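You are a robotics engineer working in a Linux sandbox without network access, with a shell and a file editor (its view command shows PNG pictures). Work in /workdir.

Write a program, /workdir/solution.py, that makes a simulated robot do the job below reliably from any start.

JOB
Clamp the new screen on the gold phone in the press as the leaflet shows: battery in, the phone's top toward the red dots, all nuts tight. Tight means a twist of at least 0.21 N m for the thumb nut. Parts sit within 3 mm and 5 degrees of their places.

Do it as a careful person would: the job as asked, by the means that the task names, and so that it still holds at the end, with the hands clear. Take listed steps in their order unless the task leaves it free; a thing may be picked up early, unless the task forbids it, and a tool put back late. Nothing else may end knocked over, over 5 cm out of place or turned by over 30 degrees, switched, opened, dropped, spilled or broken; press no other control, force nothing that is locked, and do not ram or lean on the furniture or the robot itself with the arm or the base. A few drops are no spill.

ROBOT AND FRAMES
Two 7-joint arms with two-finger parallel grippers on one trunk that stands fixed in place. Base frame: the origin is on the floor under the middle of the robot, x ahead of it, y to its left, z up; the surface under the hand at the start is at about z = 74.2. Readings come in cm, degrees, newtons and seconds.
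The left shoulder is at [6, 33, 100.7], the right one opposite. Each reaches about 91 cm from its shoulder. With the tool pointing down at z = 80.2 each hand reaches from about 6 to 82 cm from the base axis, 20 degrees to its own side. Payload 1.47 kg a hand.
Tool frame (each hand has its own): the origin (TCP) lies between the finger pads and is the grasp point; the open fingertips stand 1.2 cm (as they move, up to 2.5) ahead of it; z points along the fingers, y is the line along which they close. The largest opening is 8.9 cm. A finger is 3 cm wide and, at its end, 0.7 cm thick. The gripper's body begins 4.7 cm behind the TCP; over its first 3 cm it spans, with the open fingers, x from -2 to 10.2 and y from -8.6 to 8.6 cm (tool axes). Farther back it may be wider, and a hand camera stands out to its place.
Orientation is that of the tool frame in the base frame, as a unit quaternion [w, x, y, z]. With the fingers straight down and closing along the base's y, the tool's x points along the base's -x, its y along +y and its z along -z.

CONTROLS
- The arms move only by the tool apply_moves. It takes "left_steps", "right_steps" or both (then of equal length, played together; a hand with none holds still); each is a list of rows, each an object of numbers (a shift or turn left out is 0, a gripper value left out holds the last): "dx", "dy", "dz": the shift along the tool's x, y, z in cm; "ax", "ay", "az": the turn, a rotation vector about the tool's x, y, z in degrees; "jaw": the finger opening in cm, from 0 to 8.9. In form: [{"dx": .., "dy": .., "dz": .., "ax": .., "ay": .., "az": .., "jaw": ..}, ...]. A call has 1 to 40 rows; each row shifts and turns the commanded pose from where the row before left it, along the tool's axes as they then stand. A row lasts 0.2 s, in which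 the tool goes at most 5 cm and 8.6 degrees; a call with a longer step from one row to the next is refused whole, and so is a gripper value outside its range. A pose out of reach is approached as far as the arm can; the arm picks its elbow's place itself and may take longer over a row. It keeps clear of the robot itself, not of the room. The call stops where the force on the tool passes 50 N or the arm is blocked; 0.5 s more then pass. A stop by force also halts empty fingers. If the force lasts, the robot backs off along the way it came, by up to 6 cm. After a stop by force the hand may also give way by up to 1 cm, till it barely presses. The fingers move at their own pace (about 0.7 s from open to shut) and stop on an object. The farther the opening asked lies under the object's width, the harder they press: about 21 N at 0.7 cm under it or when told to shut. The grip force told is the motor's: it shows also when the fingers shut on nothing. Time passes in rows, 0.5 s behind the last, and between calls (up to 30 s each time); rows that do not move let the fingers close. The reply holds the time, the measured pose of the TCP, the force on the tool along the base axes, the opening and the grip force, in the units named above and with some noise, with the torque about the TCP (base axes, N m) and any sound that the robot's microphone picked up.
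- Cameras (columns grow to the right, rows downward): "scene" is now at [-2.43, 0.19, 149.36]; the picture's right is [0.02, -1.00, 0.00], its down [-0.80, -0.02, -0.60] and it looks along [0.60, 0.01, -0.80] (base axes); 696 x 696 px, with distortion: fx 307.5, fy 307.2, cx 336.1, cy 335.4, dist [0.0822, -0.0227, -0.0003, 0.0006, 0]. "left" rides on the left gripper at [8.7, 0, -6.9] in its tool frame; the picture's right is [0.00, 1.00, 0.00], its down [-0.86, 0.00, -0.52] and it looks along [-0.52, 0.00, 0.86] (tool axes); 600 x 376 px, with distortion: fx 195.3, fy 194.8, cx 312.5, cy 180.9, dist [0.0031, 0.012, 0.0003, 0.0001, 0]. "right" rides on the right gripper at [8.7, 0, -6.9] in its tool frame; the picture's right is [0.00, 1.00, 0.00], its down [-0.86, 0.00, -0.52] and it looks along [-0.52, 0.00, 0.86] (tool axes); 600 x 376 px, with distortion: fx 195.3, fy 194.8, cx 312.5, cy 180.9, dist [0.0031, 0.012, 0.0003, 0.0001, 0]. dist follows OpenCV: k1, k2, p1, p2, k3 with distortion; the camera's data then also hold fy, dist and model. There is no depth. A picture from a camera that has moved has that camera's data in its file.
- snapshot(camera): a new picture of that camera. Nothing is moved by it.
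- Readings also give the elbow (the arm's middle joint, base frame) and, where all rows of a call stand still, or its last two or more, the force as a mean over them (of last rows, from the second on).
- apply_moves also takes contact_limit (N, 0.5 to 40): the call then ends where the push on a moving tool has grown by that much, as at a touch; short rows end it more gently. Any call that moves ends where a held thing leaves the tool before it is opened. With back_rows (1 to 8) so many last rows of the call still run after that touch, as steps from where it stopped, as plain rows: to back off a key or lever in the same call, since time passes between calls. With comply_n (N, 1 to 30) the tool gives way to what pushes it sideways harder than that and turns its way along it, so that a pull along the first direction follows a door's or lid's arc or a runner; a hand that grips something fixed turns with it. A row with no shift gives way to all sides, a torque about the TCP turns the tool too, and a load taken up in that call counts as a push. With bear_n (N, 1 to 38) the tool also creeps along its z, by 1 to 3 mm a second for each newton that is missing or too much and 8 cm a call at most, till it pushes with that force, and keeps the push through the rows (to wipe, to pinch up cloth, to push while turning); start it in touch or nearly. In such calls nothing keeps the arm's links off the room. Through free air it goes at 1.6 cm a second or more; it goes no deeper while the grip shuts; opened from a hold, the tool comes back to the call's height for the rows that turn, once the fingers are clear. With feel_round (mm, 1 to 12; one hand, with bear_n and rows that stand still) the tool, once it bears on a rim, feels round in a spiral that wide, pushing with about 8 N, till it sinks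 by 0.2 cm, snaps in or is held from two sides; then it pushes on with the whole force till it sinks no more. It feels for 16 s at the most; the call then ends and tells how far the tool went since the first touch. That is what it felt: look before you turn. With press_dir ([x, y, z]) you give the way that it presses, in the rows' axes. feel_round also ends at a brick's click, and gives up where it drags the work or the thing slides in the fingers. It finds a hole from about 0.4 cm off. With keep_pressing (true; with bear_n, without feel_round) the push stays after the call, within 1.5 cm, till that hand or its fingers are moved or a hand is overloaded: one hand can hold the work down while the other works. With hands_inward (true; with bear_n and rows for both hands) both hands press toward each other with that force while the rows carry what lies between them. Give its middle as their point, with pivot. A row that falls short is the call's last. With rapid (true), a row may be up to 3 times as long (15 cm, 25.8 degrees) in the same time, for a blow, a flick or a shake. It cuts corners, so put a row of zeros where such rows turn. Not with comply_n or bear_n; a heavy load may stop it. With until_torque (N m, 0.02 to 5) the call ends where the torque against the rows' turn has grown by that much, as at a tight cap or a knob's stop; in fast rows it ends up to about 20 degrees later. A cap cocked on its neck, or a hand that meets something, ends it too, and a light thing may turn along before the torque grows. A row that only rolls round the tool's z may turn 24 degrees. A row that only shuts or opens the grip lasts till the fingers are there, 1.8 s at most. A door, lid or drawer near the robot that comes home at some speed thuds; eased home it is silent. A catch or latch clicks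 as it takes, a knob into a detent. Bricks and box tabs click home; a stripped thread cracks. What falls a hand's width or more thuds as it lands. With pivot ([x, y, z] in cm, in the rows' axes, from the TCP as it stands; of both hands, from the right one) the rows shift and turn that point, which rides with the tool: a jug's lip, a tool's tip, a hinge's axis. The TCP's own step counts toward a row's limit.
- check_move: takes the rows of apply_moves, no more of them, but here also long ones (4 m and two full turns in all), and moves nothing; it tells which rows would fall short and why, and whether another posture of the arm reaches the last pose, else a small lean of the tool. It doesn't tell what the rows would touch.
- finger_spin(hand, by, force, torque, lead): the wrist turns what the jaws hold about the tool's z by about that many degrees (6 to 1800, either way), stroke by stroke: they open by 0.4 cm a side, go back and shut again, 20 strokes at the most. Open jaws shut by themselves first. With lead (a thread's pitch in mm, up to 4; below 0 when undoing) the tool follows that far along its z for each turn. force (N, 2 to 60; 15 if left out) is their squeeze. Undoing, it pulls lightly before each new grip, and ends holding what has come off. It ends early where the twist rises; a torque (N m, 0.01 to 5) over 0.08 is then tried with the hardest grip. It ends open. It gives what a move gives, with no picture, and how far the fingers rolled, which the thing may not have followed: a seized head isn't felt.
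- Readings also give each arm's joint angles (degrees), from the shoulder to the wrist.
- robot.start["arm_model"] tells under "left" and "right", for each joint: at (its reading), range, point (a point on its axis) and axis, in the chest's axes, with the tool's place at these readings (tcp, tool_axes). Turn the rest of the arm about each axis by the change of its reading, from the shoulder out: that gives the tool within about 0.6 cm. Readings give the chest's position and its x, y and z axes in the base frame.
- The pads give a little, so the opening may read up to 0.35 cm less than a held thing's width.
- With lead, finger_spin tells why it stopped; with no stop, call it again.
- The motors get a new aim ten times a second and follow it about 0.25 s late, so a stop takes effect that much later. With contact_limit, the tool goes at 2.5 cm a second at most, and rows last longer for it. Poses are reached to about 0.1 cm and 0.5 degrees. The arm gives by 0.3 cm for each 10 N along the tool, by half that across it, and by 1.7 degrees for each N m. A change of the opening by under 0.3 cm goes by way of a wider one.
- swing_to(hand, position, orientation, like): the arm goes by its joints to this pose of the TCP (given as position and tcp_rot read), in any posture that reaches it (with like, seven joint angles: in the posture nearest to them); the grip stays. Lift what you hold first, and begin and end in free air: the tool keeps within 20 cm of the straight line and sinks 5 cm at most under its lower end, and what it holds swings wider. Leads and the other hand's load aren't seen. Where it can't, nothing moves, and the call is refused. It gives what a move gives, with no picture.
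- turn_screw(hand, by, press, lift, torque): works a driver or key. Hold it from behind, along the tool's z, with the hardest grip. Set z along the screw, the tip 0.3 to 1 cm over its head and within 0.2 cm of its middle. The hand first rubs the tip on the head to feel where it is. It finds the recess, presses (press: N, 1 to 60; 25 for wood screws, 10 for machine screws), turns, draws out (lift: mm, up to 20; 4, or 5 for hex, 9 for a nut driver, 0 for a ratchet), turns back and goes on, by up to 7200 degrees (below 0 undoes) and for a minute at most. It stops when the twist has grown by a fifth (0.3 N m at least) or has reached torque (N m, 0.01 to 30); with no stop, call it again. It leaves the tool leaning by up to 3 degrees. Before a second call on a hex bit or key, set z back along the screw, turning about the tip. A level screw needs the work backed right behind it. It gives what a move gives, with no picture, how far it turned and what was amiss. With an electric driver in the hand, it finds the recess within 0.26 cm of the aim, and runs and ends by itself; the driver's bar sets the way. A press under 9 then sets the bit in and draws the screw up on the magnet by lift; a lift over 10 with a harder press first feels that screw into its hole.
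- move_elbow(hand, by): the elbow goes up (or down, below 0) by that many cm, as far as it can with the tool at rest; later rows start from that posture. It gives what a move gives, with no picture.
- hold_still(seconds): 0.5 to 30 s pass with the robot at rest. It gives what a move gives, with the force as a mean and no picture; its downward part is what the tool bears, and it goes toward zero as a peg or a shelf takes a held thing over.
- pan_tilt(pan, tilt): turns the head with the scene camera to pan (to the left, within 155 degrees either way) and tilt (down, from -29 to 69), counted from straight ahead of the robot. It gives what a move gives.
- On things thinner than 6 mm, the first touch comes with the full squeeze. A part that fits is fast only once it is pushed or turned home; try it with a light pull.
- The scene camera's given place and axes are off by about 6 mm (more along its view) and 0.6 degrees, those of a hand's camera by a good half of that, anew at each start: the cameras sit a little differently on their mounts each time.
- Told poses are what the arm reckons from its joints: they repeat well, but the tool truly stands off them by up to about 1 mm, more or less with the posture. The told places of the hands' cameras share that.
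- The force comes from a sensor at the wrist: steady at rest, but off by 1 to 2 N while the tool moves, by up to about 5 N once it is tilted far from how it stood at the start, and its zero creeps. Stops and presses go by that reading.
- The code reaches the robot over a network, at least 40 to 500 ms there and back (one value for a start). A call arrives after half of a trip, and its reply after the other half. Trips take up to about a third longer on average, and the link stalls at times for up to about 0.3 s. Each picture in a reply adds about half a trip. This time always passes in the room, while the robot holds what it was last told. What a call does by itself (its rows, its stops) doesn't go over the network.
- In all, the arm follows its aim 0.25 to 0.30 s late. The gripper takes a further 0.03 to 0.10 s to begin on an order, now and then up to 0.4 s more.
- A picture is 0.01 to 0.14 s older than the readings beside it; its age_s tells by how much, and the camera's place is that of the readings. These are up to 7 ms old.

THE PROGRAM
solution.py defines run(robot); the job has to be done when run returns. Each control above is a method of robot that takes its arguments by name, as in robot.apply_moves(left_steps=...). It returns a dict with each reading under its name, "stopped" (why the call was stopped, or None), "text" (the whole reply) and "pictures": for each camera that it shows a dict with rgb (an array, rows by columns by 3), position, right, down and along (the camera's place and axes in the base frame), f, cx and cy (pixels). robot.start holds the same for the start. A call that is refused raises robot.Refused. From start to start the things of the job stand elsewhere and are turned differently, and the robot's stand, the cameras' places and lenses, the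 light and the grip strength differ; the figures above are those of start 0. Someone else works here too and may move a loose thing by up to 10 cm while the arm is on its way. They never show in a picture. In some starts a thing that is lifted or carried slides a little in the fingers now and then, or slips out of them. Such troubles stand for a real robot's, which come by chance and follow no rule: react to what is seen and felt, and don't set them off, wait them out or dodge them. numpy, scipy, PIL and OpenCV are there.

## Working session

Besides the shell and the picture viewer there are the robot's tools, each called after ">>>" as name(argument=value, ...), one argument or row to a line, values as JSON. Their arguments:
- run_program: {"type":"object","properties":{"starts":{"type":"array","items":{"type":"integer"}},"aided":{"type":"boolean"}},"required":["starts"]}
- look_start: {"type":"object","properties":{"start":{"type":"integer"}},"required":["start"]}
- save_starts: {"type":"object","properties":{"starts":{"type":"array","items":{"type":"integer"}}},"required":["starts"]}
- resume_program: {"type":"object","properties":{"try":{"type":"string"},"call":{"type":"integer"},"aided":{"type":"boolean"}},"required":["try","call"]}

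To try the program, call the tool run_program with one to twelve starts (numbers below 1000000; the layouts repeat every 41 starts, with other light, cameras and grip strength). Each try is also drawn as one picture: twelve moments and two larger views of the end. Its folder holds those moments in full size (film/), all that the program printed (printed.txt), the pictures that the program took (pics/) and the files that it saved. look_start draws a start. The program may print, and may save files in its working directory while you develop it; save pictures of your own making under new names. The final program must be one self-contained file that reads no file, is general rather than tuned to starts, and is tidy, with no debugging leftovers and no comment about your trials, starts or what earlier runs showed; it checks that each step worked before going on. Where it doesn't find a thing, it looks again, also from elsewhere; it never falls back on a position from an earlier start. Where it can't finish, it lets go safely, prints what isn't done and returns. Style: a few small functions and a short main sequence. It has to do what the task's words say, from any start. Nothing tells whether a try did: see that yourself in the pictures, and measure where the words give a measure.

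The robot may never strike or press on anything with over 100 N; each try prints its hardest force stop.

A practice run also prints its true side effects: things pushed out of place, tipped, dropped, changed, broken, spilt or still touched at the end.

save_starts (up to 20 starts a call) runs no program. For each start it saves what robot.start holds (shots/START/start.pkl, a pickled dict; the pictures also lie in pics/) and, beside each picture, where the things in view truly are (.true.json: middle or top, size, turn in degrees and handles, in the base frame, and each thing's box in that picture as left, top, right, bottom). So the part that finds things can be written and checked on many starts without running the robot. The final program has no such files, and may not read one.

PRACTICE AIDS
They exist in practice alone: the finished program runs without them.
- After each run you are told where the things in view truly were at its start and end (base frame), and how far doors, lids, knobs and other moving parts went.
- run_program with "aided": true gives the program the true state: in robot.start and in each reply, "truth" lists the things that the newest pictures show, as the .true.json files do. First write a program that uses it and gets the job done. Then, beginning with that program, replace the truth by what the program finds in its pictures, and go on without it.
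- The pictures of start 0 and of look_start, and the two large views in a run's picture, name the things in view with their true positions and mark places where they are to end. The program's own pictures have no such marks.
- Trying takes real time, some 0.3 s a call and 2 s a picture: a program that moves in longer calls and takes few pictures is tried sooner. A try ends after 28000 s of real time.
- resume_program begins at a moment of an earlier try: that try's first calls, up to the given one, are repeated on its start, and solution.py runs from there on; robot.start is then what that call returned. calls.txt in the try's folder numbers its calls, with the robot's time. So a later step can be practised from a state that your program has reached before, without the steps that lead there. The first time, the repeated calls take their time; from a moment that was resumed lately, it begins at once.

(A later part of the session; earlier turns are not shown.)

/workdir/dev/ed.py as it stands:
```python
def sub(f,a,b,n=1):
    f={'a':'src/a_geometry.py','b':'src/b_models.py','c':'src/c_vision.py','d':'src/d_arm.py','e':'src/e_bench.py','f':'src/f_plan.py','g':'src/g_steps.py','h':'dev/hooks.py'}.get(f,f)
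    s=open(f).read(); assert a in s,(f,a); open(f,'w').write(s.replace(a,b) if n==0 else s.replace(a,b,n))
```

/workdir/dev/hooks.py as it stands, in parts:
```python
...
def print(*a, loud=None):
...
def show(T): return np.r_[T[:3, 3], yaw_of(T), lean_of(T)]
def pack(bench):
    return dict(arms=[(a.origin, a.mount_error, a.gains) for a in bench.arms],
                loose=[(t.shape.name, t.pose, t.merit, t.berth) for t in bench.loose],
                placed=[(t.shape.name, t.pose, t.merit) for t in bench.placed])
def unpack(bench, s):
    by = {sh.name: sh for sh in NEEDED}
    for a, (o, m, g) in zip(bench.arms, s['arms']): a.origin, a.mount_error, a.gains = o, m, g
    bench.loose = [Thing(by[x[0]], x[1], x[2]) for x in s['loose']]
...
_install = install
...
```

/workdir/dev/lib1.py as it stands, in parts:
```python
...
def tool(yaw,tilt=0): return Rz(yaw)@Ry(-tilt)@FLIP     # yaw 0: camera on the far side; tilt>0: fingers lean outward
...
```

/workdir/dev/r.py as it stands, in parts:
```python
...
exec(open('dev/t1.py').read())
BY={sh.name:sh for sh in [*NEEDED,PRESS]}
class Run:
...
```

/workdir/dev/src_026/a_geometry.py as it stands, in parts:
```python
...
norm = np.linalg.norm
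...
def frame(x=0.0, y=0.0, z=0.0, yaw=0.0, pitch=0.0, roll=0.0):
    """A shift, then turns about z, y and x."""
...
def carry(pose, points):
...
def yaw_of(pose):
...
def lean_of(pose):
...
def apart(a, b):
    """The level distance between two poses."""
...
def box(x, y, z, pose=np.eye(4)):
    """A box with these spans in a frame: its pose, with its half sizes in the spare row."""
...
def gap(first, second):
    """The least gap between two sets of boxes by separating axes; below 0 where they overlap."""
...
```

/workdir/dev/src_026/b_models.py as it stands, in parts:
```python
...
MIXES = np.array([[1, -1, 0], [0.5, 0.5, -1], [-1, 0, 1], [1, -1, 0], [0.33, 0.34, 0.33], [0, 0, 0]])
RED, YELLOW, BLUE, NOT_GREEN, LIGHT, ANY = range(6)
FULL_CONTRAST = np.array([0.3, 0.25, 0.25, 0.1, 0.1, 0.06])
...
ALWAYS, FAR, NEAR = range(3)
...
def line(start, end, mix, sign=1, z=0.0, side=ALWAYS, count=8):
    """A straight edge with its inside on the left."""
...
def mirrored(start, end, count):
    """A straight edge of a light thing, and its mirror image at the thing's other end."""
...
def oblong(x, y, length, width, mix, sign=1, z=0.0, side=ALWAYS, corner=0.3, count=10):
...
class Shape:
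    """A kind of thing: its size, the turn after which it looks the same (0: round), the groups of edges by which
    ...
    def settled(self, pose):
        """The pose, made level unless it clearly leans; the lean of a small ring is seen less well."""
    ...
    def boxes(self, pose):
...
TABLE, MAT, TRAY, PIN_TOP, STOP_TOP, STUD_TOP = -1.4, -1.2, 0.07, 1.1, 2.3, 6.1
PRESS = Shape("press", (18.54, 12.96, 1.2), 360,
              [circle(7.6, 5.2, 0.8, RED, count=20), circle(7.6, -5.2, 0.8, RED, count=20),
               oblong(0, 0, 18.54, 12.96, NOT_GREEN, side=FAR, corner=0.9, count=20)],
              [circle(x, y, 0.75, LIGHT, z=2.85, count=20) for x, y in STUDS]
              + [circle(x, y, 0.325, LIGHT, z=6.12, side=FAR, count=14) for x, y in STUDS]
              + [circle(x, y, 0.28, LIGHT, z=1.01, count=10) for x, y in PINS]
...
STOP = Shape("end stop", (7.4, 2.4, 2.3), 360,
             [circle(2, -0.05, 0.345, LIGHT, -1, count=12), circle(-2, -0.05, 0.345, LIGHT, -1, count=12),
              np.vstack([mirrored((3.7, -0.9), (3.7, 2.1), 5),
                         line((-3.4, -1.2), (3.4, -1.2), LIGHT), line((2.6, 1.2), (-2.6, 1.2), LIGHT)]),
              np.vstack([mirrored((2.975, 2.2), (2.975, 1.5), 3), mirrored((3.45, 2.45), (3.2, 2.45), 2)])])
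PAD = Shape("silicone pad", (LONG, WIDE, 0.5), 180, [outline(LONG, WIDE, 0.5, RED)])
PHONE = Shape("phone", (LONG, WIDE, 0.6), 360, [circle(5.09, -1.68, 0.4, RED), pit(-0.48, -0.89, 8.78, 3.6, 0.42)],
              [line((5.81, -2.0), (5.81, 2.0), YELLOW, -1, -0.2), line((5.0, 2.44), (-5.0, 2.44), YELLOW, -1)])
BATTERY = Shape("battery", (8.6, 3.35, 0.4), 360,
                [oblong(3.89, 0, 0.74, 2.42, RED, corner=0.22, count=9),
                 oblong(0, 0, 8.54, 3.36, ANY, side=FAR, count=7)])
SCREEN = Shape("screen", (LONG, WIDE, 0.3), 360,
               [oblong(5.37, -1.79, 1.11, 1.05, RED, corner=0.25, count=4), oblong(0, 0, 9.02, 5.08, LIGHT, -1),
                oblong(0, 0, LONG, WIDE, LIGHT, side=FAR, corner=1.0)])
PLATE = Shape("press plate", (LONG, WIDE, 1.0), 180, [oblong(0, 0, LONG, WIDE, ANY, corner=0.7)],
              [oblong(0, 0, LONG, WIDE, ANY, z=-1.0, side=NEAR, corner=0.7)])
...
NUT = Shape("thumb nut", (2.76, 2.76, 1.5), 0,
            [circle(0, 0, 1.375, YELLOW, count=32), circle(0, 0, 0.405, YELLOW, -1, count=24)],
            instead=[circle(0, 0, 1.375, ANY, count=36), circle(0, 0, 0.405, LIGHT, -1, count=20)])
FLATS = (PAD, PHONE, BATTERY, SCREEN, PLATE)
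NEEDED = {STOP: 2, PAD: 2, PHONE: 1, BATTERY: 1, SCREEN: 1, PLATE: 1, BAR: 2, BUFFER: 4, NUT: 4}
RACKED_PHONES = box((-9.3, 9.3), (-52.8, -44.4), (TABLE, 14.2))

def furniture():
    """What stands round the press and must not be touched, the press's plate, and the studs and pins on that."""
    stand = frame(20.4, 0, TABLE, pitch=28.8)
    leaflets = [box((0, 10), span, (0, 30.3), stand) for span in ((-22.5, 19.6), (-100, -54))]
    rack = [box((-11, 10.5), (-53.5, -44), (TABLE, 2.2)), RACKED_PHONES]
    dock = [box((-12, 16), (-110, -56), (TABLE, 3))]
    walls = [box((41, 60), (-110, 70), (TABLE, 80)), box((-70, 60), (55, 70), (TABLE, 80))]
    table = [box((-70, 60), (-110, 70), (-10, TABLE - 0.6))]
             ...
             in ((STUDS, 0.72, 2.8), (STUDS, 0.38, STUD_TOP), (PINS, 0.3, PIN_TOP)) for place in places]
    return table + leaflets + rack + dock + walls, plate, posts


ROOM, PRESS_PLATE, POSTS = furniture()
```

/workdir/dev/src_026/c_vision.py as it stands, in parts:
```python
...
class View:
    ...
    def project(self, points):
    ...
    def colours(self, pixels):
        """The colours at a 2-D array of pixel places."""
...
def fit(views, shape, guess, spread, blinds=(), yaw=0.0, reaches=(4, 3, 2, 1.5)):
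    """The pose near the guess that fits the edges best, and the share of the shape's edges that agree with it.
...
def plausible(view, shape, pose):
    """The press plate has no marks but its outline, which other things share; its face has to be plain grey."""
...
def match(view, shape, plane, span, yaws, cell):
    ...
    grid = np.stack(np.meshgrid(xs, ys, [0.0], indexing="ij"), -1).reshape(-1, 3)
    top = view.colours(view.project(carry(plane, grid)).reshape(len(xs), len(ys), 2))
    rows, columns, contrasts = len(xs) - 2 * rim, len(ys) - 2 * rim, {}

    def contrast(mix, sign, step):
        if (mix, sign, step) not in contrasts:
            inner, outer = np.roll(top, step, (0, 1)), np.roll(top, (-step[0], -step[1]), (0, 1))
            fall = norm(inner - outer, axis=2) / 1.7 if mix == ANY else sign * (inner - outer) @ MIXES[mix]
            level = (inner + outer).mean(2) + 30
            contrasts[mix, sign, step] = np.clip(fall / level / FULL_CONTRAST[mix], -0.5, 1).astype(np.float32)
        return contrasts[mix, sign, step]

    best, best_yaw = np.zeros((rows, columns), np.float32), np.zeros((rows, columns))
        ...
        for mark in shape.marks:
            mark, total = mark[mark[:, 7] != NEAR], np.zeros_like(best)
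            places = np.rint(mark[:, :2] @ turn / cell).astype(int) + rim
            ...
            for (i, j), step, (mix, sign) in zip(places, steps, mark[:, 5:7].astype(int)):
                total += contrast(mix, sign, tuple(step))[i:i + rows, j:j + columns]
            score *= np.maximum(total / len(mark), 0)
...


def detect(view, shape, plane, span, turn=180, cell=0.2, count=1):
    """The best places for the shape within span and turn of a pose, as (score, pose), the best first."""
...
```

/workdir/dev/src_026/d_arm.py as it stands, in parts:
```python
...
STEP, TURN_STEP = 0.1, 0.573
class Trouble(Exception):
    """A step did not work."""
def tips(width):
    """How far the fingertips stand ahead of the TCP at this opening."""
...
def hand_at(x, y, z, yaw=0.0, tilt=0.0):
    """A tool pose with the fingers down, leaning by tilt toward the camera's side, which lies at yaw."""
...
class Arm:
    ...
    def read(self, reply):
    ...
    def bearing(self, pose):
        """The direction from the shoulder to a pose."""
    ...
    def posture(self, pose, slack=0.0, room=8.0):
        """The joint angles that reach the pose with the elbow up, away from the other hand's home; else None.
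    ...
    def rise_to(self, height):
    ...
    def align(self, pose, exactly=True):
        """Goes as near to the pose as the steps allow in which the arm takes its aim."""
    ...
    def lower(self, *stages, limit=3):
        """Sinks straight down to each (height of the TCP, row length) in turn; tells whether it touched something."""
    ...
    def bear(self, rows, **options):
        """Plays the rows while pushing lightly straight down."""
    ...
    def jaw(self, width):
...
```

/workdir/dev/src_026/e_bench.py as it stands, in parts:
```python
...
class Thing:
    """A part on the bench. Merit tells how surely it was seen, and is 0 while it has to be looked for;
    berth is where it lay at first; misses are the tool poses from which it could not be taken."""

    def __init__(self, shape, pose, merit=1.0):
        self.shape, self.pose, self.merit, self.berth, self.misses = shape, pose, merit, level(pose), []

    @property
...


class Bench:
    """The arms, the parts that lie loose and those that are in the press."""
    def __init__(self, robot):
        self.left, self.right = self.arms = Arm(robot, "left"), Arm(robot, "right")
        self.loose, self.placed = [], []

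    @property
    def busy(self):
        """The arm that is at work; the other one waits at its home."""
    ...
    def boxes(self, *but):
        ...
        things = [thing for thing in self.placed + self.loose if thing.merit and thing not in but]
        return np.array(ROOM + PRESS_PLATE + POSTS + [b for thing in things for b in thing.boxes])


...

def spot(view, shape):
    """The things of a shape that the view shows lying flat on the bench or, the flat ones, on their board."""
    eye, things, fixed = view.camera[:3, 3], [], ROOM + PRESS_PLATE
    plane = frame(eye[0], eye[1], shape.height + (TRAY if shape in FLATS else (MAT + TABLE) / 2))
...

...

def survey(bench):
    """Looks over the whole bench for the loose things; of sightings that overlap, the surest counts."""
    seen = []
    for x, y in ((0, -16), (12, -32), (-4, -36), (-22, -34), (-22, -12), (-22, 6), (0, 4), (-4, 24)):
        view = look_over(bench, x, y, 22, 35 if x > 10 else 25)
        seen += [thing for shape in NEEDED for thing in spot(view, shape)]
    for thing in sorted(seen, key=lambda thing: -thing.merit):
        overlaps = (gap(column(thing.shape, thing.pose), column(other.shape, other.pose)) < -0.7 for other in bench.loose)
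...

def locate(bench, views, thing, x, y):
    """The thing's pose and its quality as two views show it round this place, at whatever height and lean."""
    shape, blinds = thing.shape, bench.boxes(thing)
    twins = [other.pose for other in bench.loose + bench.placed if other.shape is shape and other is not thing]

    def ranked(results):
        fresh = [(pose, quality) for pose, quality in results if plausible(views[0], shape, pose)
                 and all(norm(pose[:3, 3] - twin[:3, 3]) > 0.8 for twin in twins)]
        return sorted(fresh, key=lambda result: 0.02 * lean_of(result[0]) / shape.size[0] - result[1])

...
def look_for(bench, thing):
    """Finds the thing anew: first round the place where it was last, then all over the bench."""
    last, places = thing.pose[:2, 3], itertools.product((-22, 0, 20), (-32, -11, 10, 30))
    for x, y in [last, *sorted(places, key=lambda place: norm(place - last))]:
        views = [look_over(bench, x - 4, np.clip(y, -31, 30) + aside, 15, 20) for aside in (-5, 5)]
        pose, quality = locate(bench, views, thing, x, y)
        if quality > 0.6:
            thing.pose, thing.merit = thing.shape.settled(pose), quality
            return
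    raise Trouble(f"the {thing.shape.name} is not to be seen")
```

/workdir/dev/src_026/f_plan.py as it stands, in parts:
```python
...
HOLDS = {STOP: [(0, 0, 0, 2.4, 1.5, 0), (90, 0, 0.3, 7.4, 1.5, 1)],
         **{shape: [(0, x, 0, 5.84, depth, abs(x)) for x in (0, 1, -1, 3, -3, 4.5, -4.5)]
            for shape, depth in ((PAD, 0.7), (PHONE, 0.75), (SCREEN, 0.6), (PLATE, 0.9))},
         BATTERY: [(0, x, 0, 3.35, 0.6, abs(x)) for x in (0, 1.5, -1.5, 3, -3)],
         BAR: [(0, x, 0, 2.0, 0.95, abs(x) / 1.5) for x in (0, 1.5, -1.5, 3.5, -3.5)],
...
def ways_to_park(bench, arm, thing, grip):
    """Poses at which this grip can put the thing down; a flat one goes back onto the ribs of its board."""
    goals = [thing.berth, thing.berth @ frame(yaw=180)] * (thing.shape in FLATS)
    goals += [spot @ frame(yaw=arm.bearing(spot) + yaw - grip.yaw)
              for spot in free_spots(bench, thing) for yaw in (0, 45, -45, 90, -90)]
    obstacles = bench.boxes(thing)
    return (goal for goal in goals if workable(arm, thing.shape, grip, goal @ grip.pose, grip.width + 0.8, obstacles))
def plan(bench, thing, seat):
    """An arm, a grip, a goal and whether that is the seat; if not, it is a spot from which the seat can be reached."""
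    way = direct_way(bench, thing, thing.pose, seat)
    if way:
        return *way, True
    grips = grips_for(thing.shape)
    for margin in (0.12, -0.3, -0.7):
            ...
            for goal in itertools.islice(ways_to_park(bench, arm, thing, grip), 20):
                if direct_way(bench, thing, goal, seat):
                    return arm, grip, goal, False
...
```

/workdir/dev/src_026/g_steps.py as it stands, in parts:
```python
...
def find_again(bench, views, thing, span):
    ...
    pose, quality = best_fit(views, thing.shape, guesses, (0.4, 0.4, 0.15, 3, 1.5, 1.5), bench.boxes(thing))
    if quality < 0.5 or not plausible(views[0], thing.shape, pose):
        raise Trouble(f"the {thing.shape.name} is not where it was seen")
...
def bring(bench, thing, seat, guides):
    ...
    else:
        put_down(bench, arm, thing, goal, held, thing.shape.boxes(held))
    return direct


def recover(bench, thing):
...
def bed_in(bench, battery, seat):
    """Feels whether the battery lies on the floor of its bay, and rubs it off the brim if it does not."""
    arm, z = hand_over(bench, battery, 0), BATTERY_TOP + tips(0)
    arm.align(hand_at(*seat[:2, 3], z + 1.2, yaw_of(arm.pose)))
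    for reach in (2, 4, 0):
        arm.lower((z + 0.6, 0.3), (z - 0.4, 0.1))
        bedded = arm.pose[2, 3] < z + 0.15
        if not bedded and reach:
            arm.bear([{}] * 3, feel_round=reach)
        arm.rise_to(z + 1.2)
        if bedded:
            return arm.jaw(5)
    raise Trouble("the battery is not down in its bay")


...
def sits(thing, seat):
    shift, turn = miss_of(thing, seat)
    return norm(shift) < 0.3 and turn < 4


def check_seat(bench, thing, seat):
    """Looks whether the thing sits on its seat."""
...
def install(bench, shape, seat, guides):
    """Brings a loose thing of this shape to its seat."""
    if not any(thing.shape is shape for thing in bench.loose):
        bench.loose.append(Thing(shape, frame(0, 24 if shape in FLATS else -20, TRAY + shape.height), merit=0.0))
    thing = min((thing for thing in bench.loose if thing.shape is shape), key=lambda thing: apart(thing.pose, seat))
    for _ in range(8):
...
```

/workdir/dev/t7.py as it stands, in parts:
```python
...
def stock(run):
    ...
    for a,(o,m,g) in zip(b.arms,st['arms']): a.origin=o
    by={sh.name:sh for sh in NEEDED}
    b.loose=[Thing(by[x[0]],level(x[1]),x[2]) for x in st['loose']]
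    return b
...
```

View /workdir/ov.png

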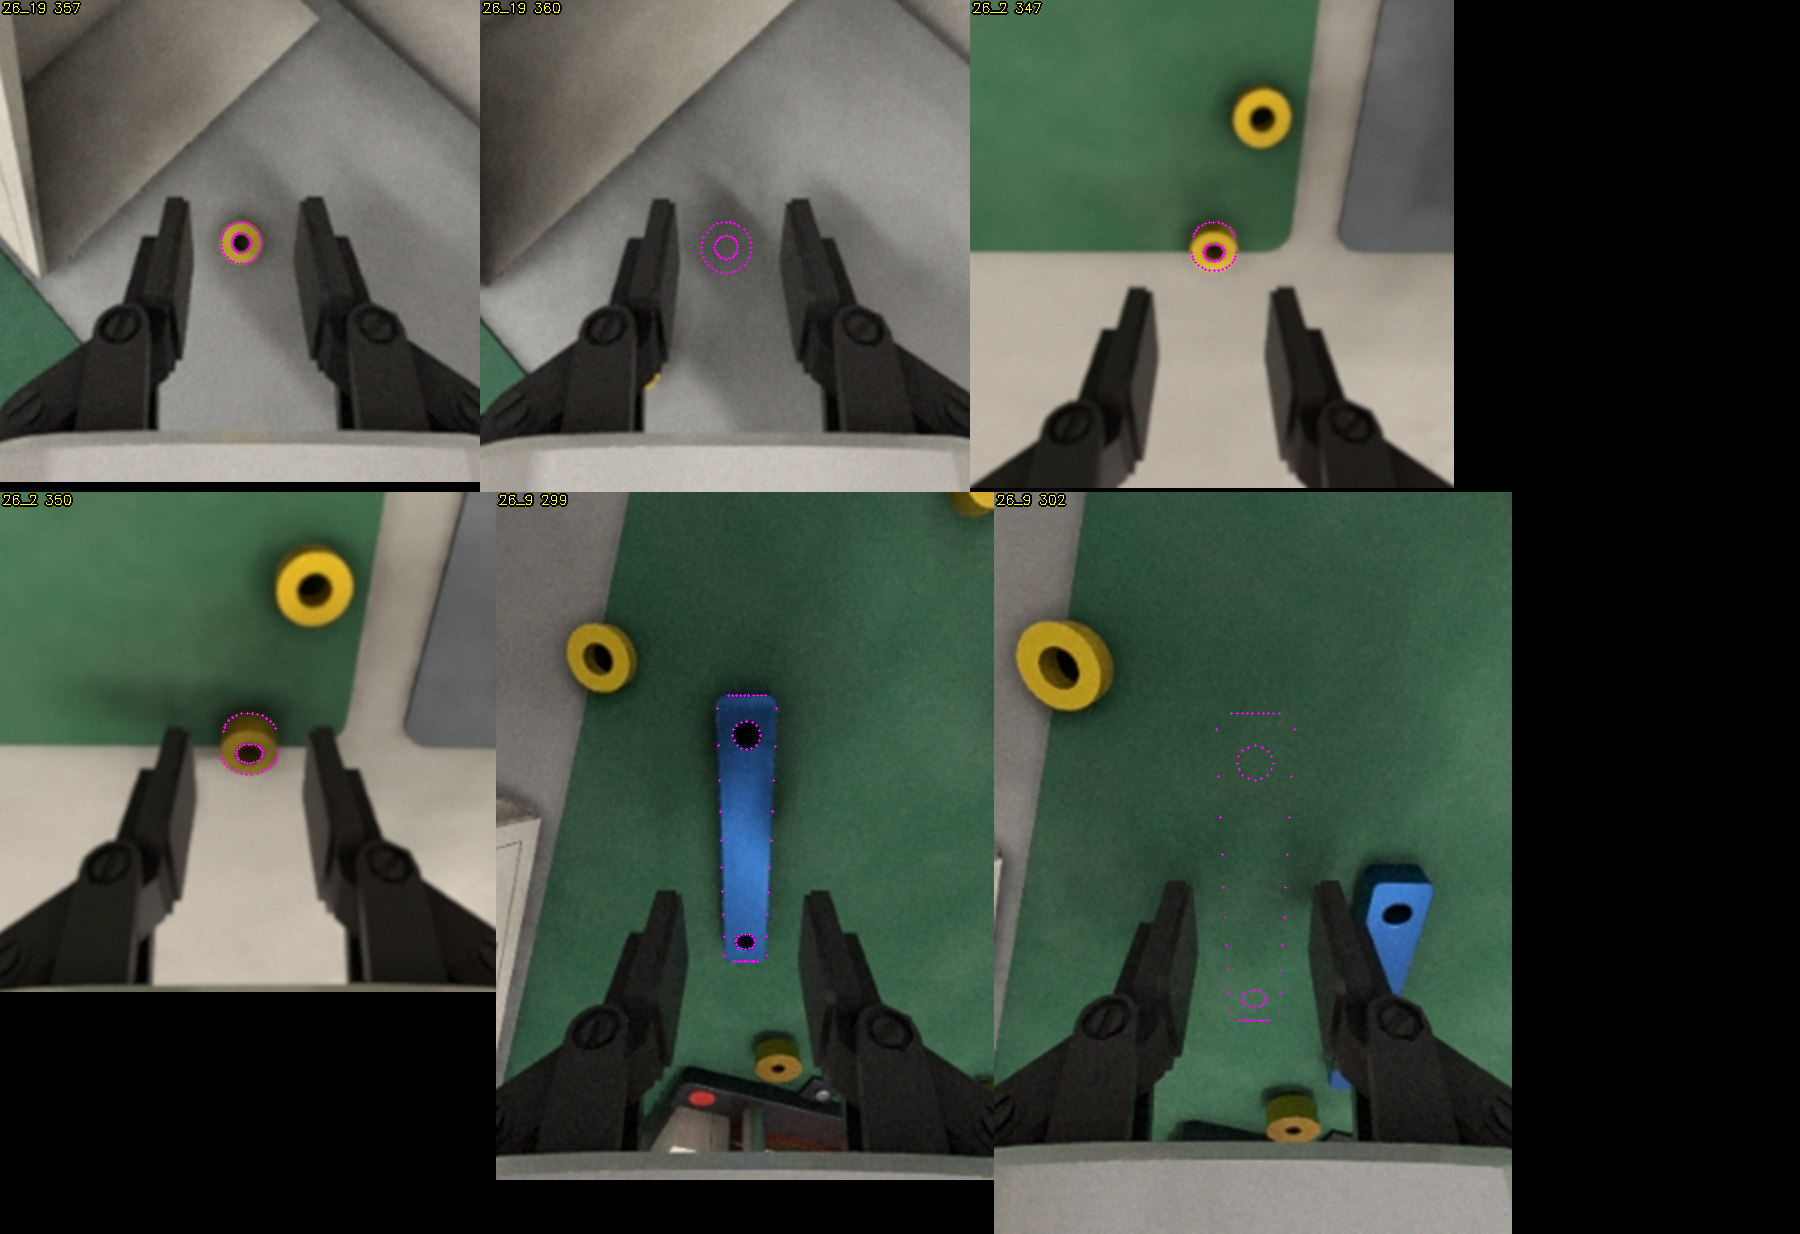

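```bash
cd /workdir && grep -h "best find_again" runs/026*/log.txt | sed -E 's/.*\] ([a-z ]+) q([0-9.]+).*/\2 \1/' | sort -n | head -22 | tr '\n' ';'; cat > /tmp/e1.py <<'E'
exec(open('dev/ed.py').read())
# --- models
sub('b','''FLATS = (PAD, PHONE, BATTERY, SCREEN, PLATE)
''','''STOP_ON_EARS = Shape("end stop on its ears", (7.4, 2.3, 3.65), 180, [oblong(0, 0, 7.4, 2.3, LIGHT)])
STOP_ON_BACK = Shape("end stop on its back", (7.4, 2.3, 3.65), 180,
                     [mirrored((3.7, -0.9), (3.7, 0.9), 6),
                      np.vstack([mirrored((3.15, -1.15), (3.5, -1.15), 3), mirrored((3.5, 1.15), (3.15, 1.15), 3)]),
                      np.vstack([line((-2.5, -1.15), (2.5, -1.15), LIGHT, z=-1.25),
                                 line((2.5, 1.15), (-2.5, 1.15), LIGHT, z=-1.25)])])
LEAFLET_CORNER = Shape("leaflet", (12, 12, 0), 360, [line((0.5, 0), (6, 0), LIGHT), line((0, 6), (0, 0.5), LIGHT)],
                       [line((7, 0), (18, 0), LIGHT), line((0, 30), (0, 7), LIGHT, count=16)])
TIPPED = {STOP: (STOP_ON_EARS, STOP_ON_BACK)}
FLATS = (PAD, PHONE, BATTERY, SCREEN, PLATE)
''')
sub('b','''

def furniture():
    """What stands round the press and must not be touched, the press's plate, and the studs and pins on that."""
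    stand = frame(20.4, 0, TABLE, pitch=28.8)
    leaflets = [box((0, 10), span, (0, 30.3), stand) for span in ((-22.5, 19.6), (-100, -54))]
''','''LEAFLET_LEAN = 28.8


def leaflet(x, y, width):
    """The room that a leaflet and its stand take, from its lower right corner on."""
    return box((0, 10), (0, width), (0, 30.3), frame(x, y, TABLE, pitch=LEAFLET_LEAN))


def furniture():
    """What stands round the press and must not be touched, the press's plate, and the studs and pins on that."""
''')
sub('b','dock = [box((-12, 16), (-110, -56), (TABLE, 3))]','dock = [box((-12, 16), (-110, -56), (TABLE, 3)), leaflet(20.4, -100, 46)]')
sub('b','table + leaflets + rack','table + rack')
# --- vision
sub('c','''    top = view.colours(view.project(carry(plane, grid)).reshape(len(xs), len(ys), 2))
    rows, columns, contrasts = len(xs) - 2 * rim, len(ys) - 2 * rim, {}

    def contrast(mix, sign, step):
        if (mix, sign, step) not in contrasts:
            inner, outer = np.roll(top, step, (0, 1)), np.roll(top, (-step[0], -step[1]), (0, 1))
            fall = norm(inner - outer, axis=2) / 1.7 if mix == ANY else sign * (inner - outer) @ MIXES[mix]
            level = (inner + outer).mean(2) + 30
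            contrasts[mix, sign, step] = np.clip(fall / level / FULL_CONTRAST[mix], -0.5, 1).astype(np.float32)
        return contrasts[mix, sign, step]
''','''    rows, columns = len(xs) - 2 * rim, len(ys) - 2 * rim

    @functools.cache
    def from_above(z):
        return view.colours(view.project(carry(plane @ frame(z=z), grid)).reshape(len(xs), len(ys), 2))

    @functools.cache
    def contrast(z, mix, sign, step):
        inner, outer = np.roll(from_above(z), step, (0, 1)), np.roll(from_above(z), np.negative(step), (0, 1))
        fall = norm(inner - outer, axis=2) / 1.7 if mix == ANY else sign * (inner - outer) @ MIXES[mix]
        return np.clip(fall / ((inner + outer).mean(2) + 30) / FULL_CONTRAST[mix], -0.5, 1).astype(np.float32)
''')
sub('c','mark, total = mark[mark[:, 7] != NEAR], np.zeros_like(best)','z, mark, total = mark[:, 2].max(), mark[mark[:, 7] != NEAR], np.zeros_like(best)')
sub('c','contrast(mix, sign, tuple(step))','contrast(z, mix, sign, tuple(step))')
# --- bench
sub('e','''    """A part on the bench. Merit tells how surely it was seen, and is 0 while it has to be looked for;
    berth is where it lay at first; misses are the tool poses from which it could not be taken."""

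    def __init__(self, shape, pose, merit=1.0):
        self.shape, self.pose, self.merit, self.berth, self.misses = shape, pose, merit, level(pose), []
''','''    """A part on the bench. Its shape is its kind unless it has tipped over. Merit tells how surely it was seen,
    and is 0 while it has to be looked for; berth is where it lay at first; misses are the tool poses from which
    it could not be taken."""

    def __init__(self, kind, pose, merit=1.0):
        self.kind, self.shape, self.pose, self.merit, self.berth, self.misses = kind, kind, pose, merit, level(pose), []
''')
sub('e','''        self.loose, self.placed = [], []
''','''        self.loose, self.placed, self.leaflet = [], [], leaflet(19, -26, 52)

    @property
    def fixed(self):
        return [*ROOM, self.leaflet, *PRESS_PLATE]
''')
sub('e','np.array(ROOM + PRESS_PLATE + POSTS + ','np.array(self.fixed + POSTS + ')
sub('e','''def spot(view, shape):''','''def spot(view, shape, fixed):''')
sub('e','eye, things, fixed = view.camera[:3, 3], [], ROOM + PRESS_PLATE','eye, things = view.camera[:3, 3], []')
sub('e','''def survey(bench):
    """Looks over the whole bench for the loose things; of sightings that overlap, the surest counts."""
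    seen = []
    for x, y in ((0, -16), (12, -32), (-4, -36), (-22, -34), (-22, -12), (-22, 6), (0, 4), (-4, 24)):
        view = look_over(bench, x, y, 22, 35 if x > 10 else 25)
        seen += [thing for shape in NEEDED for thing in spot(view, shape)]
''','''def find_leaflet(bench, views):
    """Narrows the room that is kept for the leaflet to where it stands."""
    for _, pose in detect(views[0], LEAFLET_CORNER, frame(20.4, -21, TABLE, pitch=LEAFLET_LEAN - 90), (4, 10), 3):
        pose, quality = fit(views, LEAFLET_CORNER, pose, (1, 1, 1, 2, 0.01, 2))
        if quality > 0.7:
            bench.leaflet = leaflet(pose[0, 3] - 0.3, pose[1, 3] - 0.3, 42.6)


def survey(bench):
    """Looks over the whole bench for the loose things; of sightings that overlap, the surest counts."""
    places = ((0, -16), (12, -32), (-4, -36), (-22, -34), (-22, -12), (-22, 6), (0, 4), (-4, 24))
    views = [look_over(bench, x, y, 22, 35 if x > 10 else 25) for x, y in places]
    find_leaflet(bench, views[:2])
    seen = [thing for view in views for shape in NEEDED for thing in spot(view, shape, bench.fixed)]
''')
sub('e','''def locate(bench, views, thing, x, y):
    """The thing's pose and its quality as two views show it round this place, at whatever height and lean."""
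    shape, blinds = thing.shape, bench.boxes(thing)
    twins = [other.pose for other in bench.loose + bench.placed if other.shape is shape and other is not thing]

    def ranked(results):
        fresh = [(pose, quality) for pose, quality in results if plausible(views[0], shape, pose)
                 and all(norm(pose[:3, 3] - twin[:3, 3]) > 0.8 for twin in twins)]
''','''def locate(bench, views, thing, shape, x, y):
    """The thing's pose and its quality as two views show it in this shape round this place, at any height and lean."""
    twins = [other for other in bench.loose + bench.placed if other.kind is thing.kind and other is not thing]
    blinds, taken = bench.boxes(thing), bench.fixed + [b for twin in twins for b in twin.boxes]

    def ranked(results):
        fresh = [(pose, quality) for pose, quality in results
                 if lean_of(pose) < 35 and plausible(views[0], shape, pose) and gap(shape.boxes(pose), taken) > -0.35]
''')
sub('e','''        pose, quality = locate(bench, views, thing, x, y)
        if quality > 0.6:
            thing.pose, thing.merit = thing.shape.settled(pose), quality
            return
    raise Trouble(f"the {thing.shape.name} is not to be seen")''','''        for shape in (thing.kind, *TIPPED.get(thing.kind, ())):
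            pose, quality = locate(bench, views, thing, shape, x, y)
            if quality > 0.7:
                thing.shape, thing.pose, thing.merit = shape, shape.settled(pose), quality
                return
    raise Trouble(f"the {thing.kind.name} is not to be seen")''')
sub('g','if quality < 0.5 or not plausible(views[0]','if quality < 0.55 or not plausible(views[0]')
E
python /tmp/e1.py && cat > dev/t12.py <<'E'
"""locate with all variants on logged look_for views: t12.py RUN STEP v1,v2 ..."""
exec(open('dev/r.py').read().split("if __name__")[0])
def bench_of(R,step):
    r=Fake(0); r.start.update(R.L['start']); b=Bench(r); st=[s for c,s in R.L['states'] if len(s['placed'])==step][0]
    for a,(o,m,g) in zip(b.arms,st['arms']): a.origin=o
    b.loose=[Thing(BY[x[0]],x[1],x[2]) for x in st['loose']]; b.placed=[Thing(BY[x[0]],x[1],x[2]) for x in st['placed']]
    b.leaflet=leaflet(20.3,-21.3,42.6)
    return b
if __name__=='__main__':
    R=Run(sys.argv[1]); b=bench_of(R,int(sys.argv[2])); kind=[s for s in NEEDED if sys.argv[3] in s.name][0]; ims=[]
    th=min((t for t in b.loose if t.kind is kind),key=lambda t:apart(t.pose,frame(7.45)))
    for a in sys.argv[4:]:
        views=[R.view(int(n)) for n in a.split(',')]; c=np.mean([v.tool[:2,3] for v in views],0)+(4,0)
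        for shape in (kind,*TIPPED.get(kind,())):
            t0=time.time(); pose,q=locate(b,views,th,shape,*c); print(a,shape.name,show(pose),round(q,2),round(time.time()-t0),flush=True)
            if q>0.55: ims+=[ov(v,[(shape,pose)],maxw=280,text=f'{v.n} {q:.2f}') for v in views]
    if ims: sheet(ims,out=os.environ.get('OUT','ov.png'))
E
(OUT=o1.png python dev/t12.py 26_18 0 stop 94,97 > /tmp/a.txt &  OUT=o2.png python dev/t12.py 26_5 0 stop 88,90 > /tmp/b.txt; wait); cat /tmp/a.txt /tmp/b.txt; python - <<'E'
import pickle
for r in ('18','5'):
    L=pickle.load(open(f'/workdir/runs/026_start{r}/log.pkl','rb')); print([n for n,m in L['views'].items() if m['who']=='look_over'][8:])
E
```

```text
0.00 end stop;0.50 clamp bar;0.50 rubber buffer;0.62 press plate;0.64 press plate;0.68 press plate;0.71 press plate;0.72 press plate;0.74 phone;0.74 phone;0.74 press plate;0.75 rubber buffer;0.76 phone;0.76 phone;0.76 phone;0.76 phone;0.76 phone;0.77 phone;0.77 phone;0.77 phone;0.77 phone;0.77 press plate;94,97 end stop [-12.66   3.27   1.48  90.17   4.08] 0.32 5
94,97 end stop on its ears [-15.65   3.36   2.24 -56.28   0.15] 0.94 3
94,97 end stop on its back [-15.52   3.32   2.65 -54.89  16.1 ] 0.69 4
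88,90 end stop [ -9.11  -8.71   0.78 179.43  12.46] 0.33 4
88,90 end stop on its ears [-13.54  -6.08   2.27  73.61   7.64] 0.83 4
88,90 end stop on its back [-14.17  -5.88   2.33  73.39   2.8 ] 1.0 3
[94, 97, 100, 102, 108, 110, 113, 115, 118, 121, 126, 128, 132, 134, 138, 140, 143, 146, 150, 155, 158, 162, 167, 169, 172, 174, 176, 178, 180, 185, 190, 192, 195, 197, 200, 203, 208, 210, 214, 216, 221, 223, 226, 229, 233, 238, 241, 245, 250, 252, 255, 257, 259, 261, 263, 268, 273, 275, 278, 280, 283, 286, 291, 293, 297, 299, 304, 306, 309, 312, 316, 321, 324, 328, 333, 335, 338, 340, 342, 344, 346, 351, 356, 358, 361, 363, 366, 369, 374, 377, 381, 383, 387, 389, 392, 395, 399, 405, 408, 412, 417, 419, 423, 425, 427, 429, 431, 436, 441, 443, 446, 448, 451, 454, 460, 462, 466, 468, 472, 474, 477, 480, 484, 489, 492, 496, 501, 503, 506, 508, 510, 512, 514, 519, 524, 526, 529, 531, 534, 537, 542, 544, 548, 550, 555, 557, 560, 563, 567, 572, 575, 579, 584, 586, 589, 591, 593, 595, 597, 602, 607, 609, 612, 614, 617, 620, 625, 627, 631, 633, 638, 640, 643, 646, 650, 655, 658, 662, 667, 669, 672, 674]
[88, 90, 92, 94, 114, 117, 119, 122, 126, 129, 132, 134, 136, 138, 144, 153, 155, 160, 163, 165, 168, 170, 173, 175, 181, 183, 189, 191, 193, 195, 199, 202, 204, 207, 211, 214, 217, 219, 221, 223, 229, 238, 240, 245, 248, 250, 252, 254, 257, 259, 261, 263, 265, 267, 271, 273, 276, 278, 282, 284, 286, 288, 293, 296, 302, 304, 307, 310, 315, 318, 320, 322, 324, 326, 328, 330, 332, 334, 336, 338, 342, 344, 347, 349, 353, 355, 357, 359, 364, 367, 373, 375, 378, 381, 386, 390, 392, 394, 396, 398, 400, 402, 404, 406, 408, 410, 414, 416, 419, 421, 425, 427, 429, 431, 436, 439, 445, 447, 450, 453, 458, 461, 463, 465, 467, 469, 471, 473, 475, 477, 479, 481, 485, 487, 490, 492, 496, 498, 500,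 502, 507, 510, 516, 518, 521, 524, 529, 532, 534, 536]
```

```bash
cd /workdir && cat > /tmp/e2.py <<'E'
exec(open('dev/ed.py').read())
sub('e','''    last, places = thing.pose[:2, 3], itertools.product((-22, 0, 20), (-32, -11, 10, 30))
''','''    last, places, sightings = thing.pose[:2, 3], itertools.product((-22, 0, 20), (-32, -11, 10, 30)), []
''')
sub('e','''        for shape in (thing.kind, *TIPPED.get(thing.kind, ())):
            pose, quality = locate(bench, views, thing, shape, x, y)
            if quality > 0.7:
                thing.shape, thing.pose, thing.merit = shape, shape.settled(pose), quality
                return
    raise Trouble(f"the {thing.kind.name} is not to be seen")''','''        sightings += [(shape, *locate(bench, views, thing, shape, x, y))
                      for shape in (thing.kind, *TIPPED.get(thing.kind, ()))]
        shape, pose, quality = max(sightings, key=lambda sighting: sighting[2] + 0.1 * (sighting[0] is thing.kind))
        if quality > 0.75:
            break
    if quality < 0.55:
        raise Trouble(f"the {thing.kind.name} is not to be seen")
    thing.shape, thing.pose, thing.merit = shape, shape.settled(pose), quality''')
E
python /tmp/e2.py; (OUT=o1.png python dev/t12.py 26_18 0 stop 100,102 108,110 113,115 118,121 126,128 132,134 138,140 143,146 150,155 158,162 167,169 172,174 > /tmp/a.txt &  OUT=o2.png python dev/t12.py 26_5 0 stop 92,94 114,117 119,122 126,129 132,134 136,138 144,153 155,160 163,165 168,170 173,175 181,183 > /tmp/b.txt; wait); awk '$(NF-1)>0.5' /tmp/a.txt; echo; awk '$(NF-1)>0.5' /tmp/b.txt
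```

```text
100,102 end stop on its ears [-15.63   3.35   2.24 -56.41   0.34] 0.91 4
100,102 end stop on its back [-4.28 24.14  2.22 -5.85 18.12] 0.69 4
108,110 end stop on its ears [-15.27   2.72   2.09 -56.49   1.74] 0.53 3
108,110 end stop on its back [-15.1    2.9    3.16 -53.73  12.44] 0.62 4
113,115 end stop on its ears [-15.59   3.53   2.32 -56.14   2.37] 0.92 4
113,115 end stop on its back [-15.6    3.53   2.32 -56.06   2.08] 0.79 4
118,121 end stop on its ears [-15.64   3.55   2.15 -55.92   0.15] 0.96 3
118,121 end stop on its back [-15.62   3.59   2.1  -55.87   1.08] 0.61 4
126,128 end stop on its ears [14.23 16.5   5.7  -6.37  5.9 ] 0.67 4
126,128 end stop on its back [13.42 19.72  1.79 -5.52  6.12] 0.67 4
132,134 end stop on its ears [ 13.07  -2.65   9.7  -90.22   6.  ] 0.65 4
138,140 end stop on its ears [-3.27 25.22  5.65 -5.12 15.81] 0.64 4
138,140 end stop on its back [-2.45 25.32  9.69 -6.62  6.78] 0.51 4
150,155 end stop on its ears [ -6.32  28.47   7.34 -10.02  13.65] 0.59 4
158,162 end stop on its ears [-12.49 -45.55   7.69 -89.17   4.24] 0.53 3
158,162 end stop on its back [-12.51 -45.08   9.22  88.74   4.89] 0.51 3
167,169 end stop on its ears [14.47 21.74  6.62 -5.72  9.31] 0.69 4
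167,169 end stop on its back [ 5.03 29.38  8.01 -6.65  4.45] 0.55 4
172,174 end stop on its ears [ 10.34 -42.62   9.06   1.33   4.28] 0.65 3

92,94 end stop on its ears [-13.46  -6.09   2.09  75.69   4.21] 0.64 4
92,94 end stop on its back [-14.22  -5.88   2.26  73.15   2.81] 0.94 3
114,117 end stop on its ears [-14.09  -6.84   2.07  76.09  12.69] 0.72 4
114,117 end stop on its back [-14.14  -5.95   2.38  73.39   3.11] 0.99 4
119,122 end stop on its ears [-14.22  -5.88   2.25  73.25   4.15] 0.86 4
119,122 end stop on its back [-14.15  -5.91   2.31  73.41   3.2 ] 1.0 3
126,129 end stop on its ears [-12.57 -45.32   8.03 -87.35   6.84] 0.58 3
126,129 end stop on its back [-12.64 -45.05   8.31 -86.41  21.57] 0.58 4
132,134 end stop on its ears [-13.21  -6.24   2.53  70.94   9.58] 0.67 4
132,134 end stop on its back [-14.28  -5.87   2.18  74.17   2.91] 0.92 4
136,138 end stop on its ears [  4.63 -42.9    8.12   0.01   0.89] 0.57 4
144,153 end stop on its ears [-14.49  -4.44   2.97  80.6   17.43] 0.61 4
144,153 end stop on its back [-14.17  -5.77   2.47  73.64   3.19] 0.99 4
155,160 end stop on its ears [-7.9  20.09  9.68 12.46  3.2 ] 0.69 4
155,160 end stop on its back [-13.93  -5.65   2.72  71.78   5.29] 0.73 4
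163,165 end stop on its ears [ 11.09  -2.     5.39 -86.64  10.87] 0.58 4
163,165 end stop on its back [22.35 -1.01  9.21 90.65 11.02] 0.57 4
168,170 end stop on its ears [  9.67 -42.98   7.86  -0.64   1.58] 0.65 4
173,175 end stop on its ears [  9.47  24.16   6.38 -75.33   2.41] 0.61 4
173,175 end stop on its back [ 5.8  22.33  2.92 17.95 29.93] 0.64 4
181,183 end stop on its ears [-16.41  23.91   6.8   11.5    2.  ] 0.75 4
181,183 end stop on its back [-16.4   23.86   6.73  12.19   1.69] 0.54 4
```

```bash
cd /workdir && cat > /tmp/e3.py <<'E'
exec(open('dev/ed.py').read())
sub('e','''        sightings += [(shape, *locate(bench, views, thing, shape, x, y))
                      for shape in (thing.kind, *TIPPED.get(thing.kind, ()))]
        shape, pose, quality = max(sightings, key=lambda sighting: sighting[2] + 0.1 * (sighting[0] is thing.kind))
        if quality > 0.75:
            break
    if quality < 0.55:
        raise Trouble(f"the {thing.kind.name} is not to be seen")
    thing.shape, thing.pose, thing.merit = shape, shape.settled(pose), quality''','''        for shape in (thing.kind, *TIPPED.get(thing.kind, ())):
            pose, quality = locate(bench, views, thing, shape, x, y)
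            sightings.append((quality - 0.2 * (shape is not thing.kind), shape, pose))
        merit, shape, pose = max(sightings, key=lambda sighting: sighting[0])
        if merit > 0.7:
            break
    if merit < 0.56:
        raise Trouble(f"the {thing.kind.name} is not to be seen")
    thing.shape, thing.pose, thing.merit = shape, shape.settled(pose), merit''')
sub('e','''    """Finds the thing anew: first round the place where it was last, then all over the bench."""''',
'''    """Finds the thing anew: first round the place where it was last, then all over the bench.
    A tipped thing shows few marks, so a sighting of that counts for less."""''')
sub('f','''         **{shape: [(0, x, 0, 5.84''','''         **{shape: [(90, 0, 0, 7.4, 1.9, 0)] for shape in TIPPED[STOP]},
         **{shape: [(0, x, 0, 5.84''')
sub('f','BATTERY: [(0, x, 0, 3.35, 0.6,','BATTERY: [(0, x, 0, 3.35, 0.5,')
sub('f','''    """Poses at which this grip can put the thing down; a flat one goes back onto the ribs of its board."""
    goals = [thing.berth, thing.berth @ frame(yaw=180)] * (thing.shape in FLATS)
    goals += [spot @ frame(yaw=arm.bearing(spot) + yaw - grip.yaw)
              for spot in free_spots(bench, thing) for yaw in (0, 45, -45, 90, -90)]
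''','''    """Poses at which this grip can put the thing down. A flat one goes back onto the ribs of its board;
    a tipped one is set on an edge, leaning so far that it falls back onto its flat side."""
    _, width, height = thing.shape.size
    leans = [np.eye(4)] if thing.shape is thing.kind else [
        frame(0, 0, -height, roll=55 * side) @ frame(0, side * width / 2, height) for side in (1, -1)]
    goals = [thing.berth, thing.berth @ frame(yaw=180)] * (thing.shape in FLATS)
    goals += [spot @ frame(yaw=arm.bearing(spot) + yaw - grip.yaw) @ lean
              for spot in free_spots(bench, thing) for yaw in (0, 45, -45, 90, -90) for lean in leans]
''')
sub('f','''    way = direct_way(bench, thing, thing.pose, seat)
    if way:
        return *way, True
''','''    tipped = thing.shape is not thing.kind
    way = not tipped and direct_way(bench, thing, thing.pose, seat)
    if way:
        return *way, True
''')
sub('f','if direct_way(bench, thing, goal, seat):','if tipped or direct_way(bench, thing, goal, seat):')
sub('g','''        put_down(bench, arm, thing, goal, held, thing.shape.boxes(held))
    return direct''','''        put_down(bench, arm, thing, goal, held, thing.shape.boxes(held))
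        if thing.shape is not thing.kind:
            look_for(bench, thing)
    return direct''')
sub('g','''    """Feels whether the battery lies on the floor of its bay, and rubs it off the brim if it does not."""
    arm, z = hand_over(bench, battery, 0), BATTERY_TOP + tips(0)
    arm.align(hand_at(*seat[:2, 3], z + 1.2, yaw_of(arm.pose)))
    for reach in (2, 4, 0):
        arm.lower((z + 0.6, 0.3), (z - 0.4, 0.1))
        bedded = arm.pose[2, 3] < z + 0.15
        if not bedded and reach:
            arm.bear([{}] * 3, feel_round=reach)
        arm.rise_to(z + 1.2)
        if bedded:
            return arm.jaw(5)
    raise Trouble("the battery is not down in its bay")
''','''    """Feels whether the battery lies on the floor of its bay. If it does not, the shut fingers slide it toward
    the bay, and then rub it off the brim."""
    def bedded():
        arm.rise_to(z + 1.2)
        arm.lower((z + 0.8, 0.3), (z - 0.4, 0.1))
        return arm.pose[2, 3] < z + 0.15

    arm, z = hand_over(bench, battery, 0), BATTERY_TOP + tips(0)
    arm.align(hand_at(*battery.pose[:2, 3], z + 1.4, yaw_of(arm.pose)))
    way, down = (seat - battery.pose)[:2, 3] @ arm.pose[:2, :2], bedded()
    if not down and norm(way) > 0.05:
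        arm.bear([dict(zip(("dx", "dy"), (0.1 * way / norm(way)).round(2).tolist()))] * int(10 * norm(way) + 2.5))
        down = bedded()
    if not down:
        arm.bear([{}] * 3, feel_round=2)
        down = bedded()
    arm.rise_to(z + 1.4)
    arm.jaw(5)
    if not down:
        raise Trouble("the battery is not down in its bay")
''')
sub('g','''    shift, turn = miss_of(thing, seat)
    return sits(thing, seat) or thing.shape in (BATTERY, NUT) and norm(shift[:2]) < 0.45 and turn < 12
''','''    shift, turn = miss_of(thing, seat)
    if thing.shape is BATTERY:
        return norm(shift[:2]) < 2.5 and turn < (25 if shift[2] < 0.32 else 4)
    return sits(thing, seat) or thing.shape is NUT and norm(shift[:2]) < 0.45 and turn < 12
''')
sub('g','''    if not any(thing.shape is shape for thing in bench.loose):''','''    if not any(thing.kind is shape for thing in bench.loose):''')
sub('g','thing = min((thing for thing in bench.loose if thing.shape is shape)','thing = min((thing for thing in bench.loose if thing.kind is shape)')
sub('h',"def pack(bench):\n    return dict(","def pack(bench):\n    return dict(leaflet=bench.leaflet, ")
sub('h',"loose=[(t.shape.name, t.pose","loose=[(t.kind.name, t.pose")
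sub('h',"    by = {sh.name: sh for sh in NEEDED}\n","    by = {sh.name: sh for sh in NEEDED}; bench.leaflet = s.get('leaflet', leaflet(20.3, -22.5, 42.1))\n")
sub('dev/r.py',"[*NEEDED,PRESS]","[*NEEDED,PRESS,LEAFLET_CORNER,*sum(TIPPED.values(),())]")
sub('dev/t7.py',"    by={sh.name:sh for sh in NEEDED}\n","    by={sh.name:sh for sh in NEEDED}; b.leaflet=st.get('leaflet',leaflet(20.3,{16:-17.8,13:-23.9}.get(s,-21.3),42.6))\n")
E
python /tmp/e3.py; cat > dev/t13.py <<'E'
exec(open('dev/t12.py').read().split("if __name__")[0].replace('exec(open(\'dev/r.py\').read().split("',''), globals()) if 0 else None
exec(open('dev/r.py').read().split("if __name__")[0])
src=open('dev/t12.py').read(); exec(src[src.index('def bench_of'):src.rindex('if __name__')])
for r,shape,pose in (('26_18',STOP_ON_EARS,frame(-15.65,3.36,2.24,-56.3)),('26_5',STOP_ON_BACK,frame(-14.17,-5.88,2.33,73.4))):
    R=Run(r); b=bench_of(R,0); seat=frame(7.45,0,2.3,90)
    th=min((t for t in b.loose if t.kind is STOP),key=lambda t:apart(t.pose,seat)); th.shape=shape
    for p in [pose]+[frame(x,y,2.3,yaw) for x,y,yaw in ((-14,-20,0),(14,-10,90),(12,10,30),(-2,-12,0))]:
        th.pose=p; t0=time.time()
        try:
            arm,grip,goal,direct=plan(b,th,seat); T=goal@grip.pose
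            print(r,show(p)[:4],arm.side,grip.yaw,grip.tilt,'goal',show(goal),'tool',show(T),arm.posture(T).round(),round(time.time()-t0))
        except Trouble as e: print(r,show(p),e,round(time.time()-t0))
E
sed -i 1d dev/t13.py; python dev/t13.py; python dev/t7.py 026_start16 026_start13
```

```text
26_18 [-15.65   3.36   2.24 -56.3 ] left 90 0 goal [ -4.33 -19.06   1.74 -88.61  55.  ] tool [ -4.2  -19.05   1.65   1.39  55.  ] [ 54.  46.   0.  96. -90.  43. 131.] 0
26_18 [-14.  -20.    2.3   0. ] right 90 0 goal [  -4.11  -18.02    1.74 -115.     55.  ] tool [ -4.   -18.07   1.65 -25.    55.  ] [  36.   27.    0.  129. -100.   47.  150.] 0
26_18 [ 14.  -10.    2.3  90. ] right 270 0 goal [ -4.11 -18.02   1.74  65.    55.  ] tool [ -4.   -18.07   1.65 -25.    55.  ] [  36.   27.    0.  129. -100.   47.  150.] 0
26_18 [12.  10.   2.3 30. ] left 270 0 goal [ -4.33 -19.06   1.74  91.39  55.  ] tool [ -4.2  -19.05   1.65   1.39  55.  ] [ 54.  46.   0.  96. -90.  43. 131.] 0
26_18 [ -2.  -12.    2.3   0. ] right 90 0 goal [  -4.11  -18.02    1.74 -115.     55.  ] tool [ -4.   -18.07   1.65 -25.    55.  ] [  36.   27.    0.  129. -100.   47.  150.] 0
26_5 [-14.17  -5.88   2.33  73.4 ] right 270 0 goal [ -16.73   -8.95    1.74 -146.91   55.  ] tool [-16.8   -8.85   1.65 123.09  55.  ] [   9.   36.    0.  111.   52.   72. -149.] 0
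26_5 [-14.  -20.    2.3   0. ] left 270 32 goal [-16.39  -8.68   1.74  43.76  55.  ] tool [-16.24  -8.84   2.08 -46.24  23.  ] [46. 57.  0. 60. -0. 85. -0.] 0
26_5 [ 14.  -10.    2.3  90. ] right 270 8 goal [-19.27  -5.05   1.74  33.09  55.  ] tool [-19.21  -5.14   1.96 -56.91  63.  ] [ 59.  41.   0. 107. -54.  80. 151.] 0
26_5 [12.  10.   2.3 30. ] left 270 8 goal [-20.33  -6.95   1.74  88.76  55.  ] tool [-20.21  -6.95   1.96  -1.24  63.  ] [  64.   32.    0.  124. -103.   55.  154.] 0
26_5 [ -2.  -12.    2.3   0. ] right 90 0 goal [-16.73  -8.95   1.74  33.09  55.  ] tool [-16.8   -8.85   1.65 123.09  55.  ] [   9.   36.    0.  111.   52.   72. -149.] 0
026_start16 [62.93  4.48] 8 sto:l0 sto:r0 pad:l0 pho:l0 bat:l0 scr:l0 pad:l0 pla:l0 bar:l0 bar:r0 buf:l0o buf:r0 buf:r0 buf:r8 nut:r8>l0 nut:r0 nut:r0 nut:r32>r0
026_start13 [57.99 -0.5 ] 3 sto:r0 sto:r0 pad:l0 pho:l0 bat:l0 scr:l0 pad:l0 pla:l0 bar:r0 bar:r16n buf:r8 buf:r0 buf:r0 buf:r0 nut:r0 nut:r0 nut:r0 nut:r0
```

```bash
cd /workdir && cat > dev/x2.py <<'E'
seat=frame(7.45,0,STOP_TOP,90)
th=min((t for t in bench.loose if t.kind is STOP),key=lambda t:apart(t.pose,seat)); th.merit=0; th.pose=bench.busy.pose
_install(bench, STOP, seat, PIN_TOP)
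withdraw(bench)
E
python dev/build.py resume 26_18 0 until 0 extra dev/x2.py; sed -n '88,92p' runs/026_start18/calls.txt | cut -c1-150
```

```text
resume runs/026_start18 call 78
1436 lines
88 176.6 s apply_moves
89 178.3 s apply_moves
90 182.2 s apply_moves
91 184.1 s apply_moves
92 186.5 s apply_moves
```

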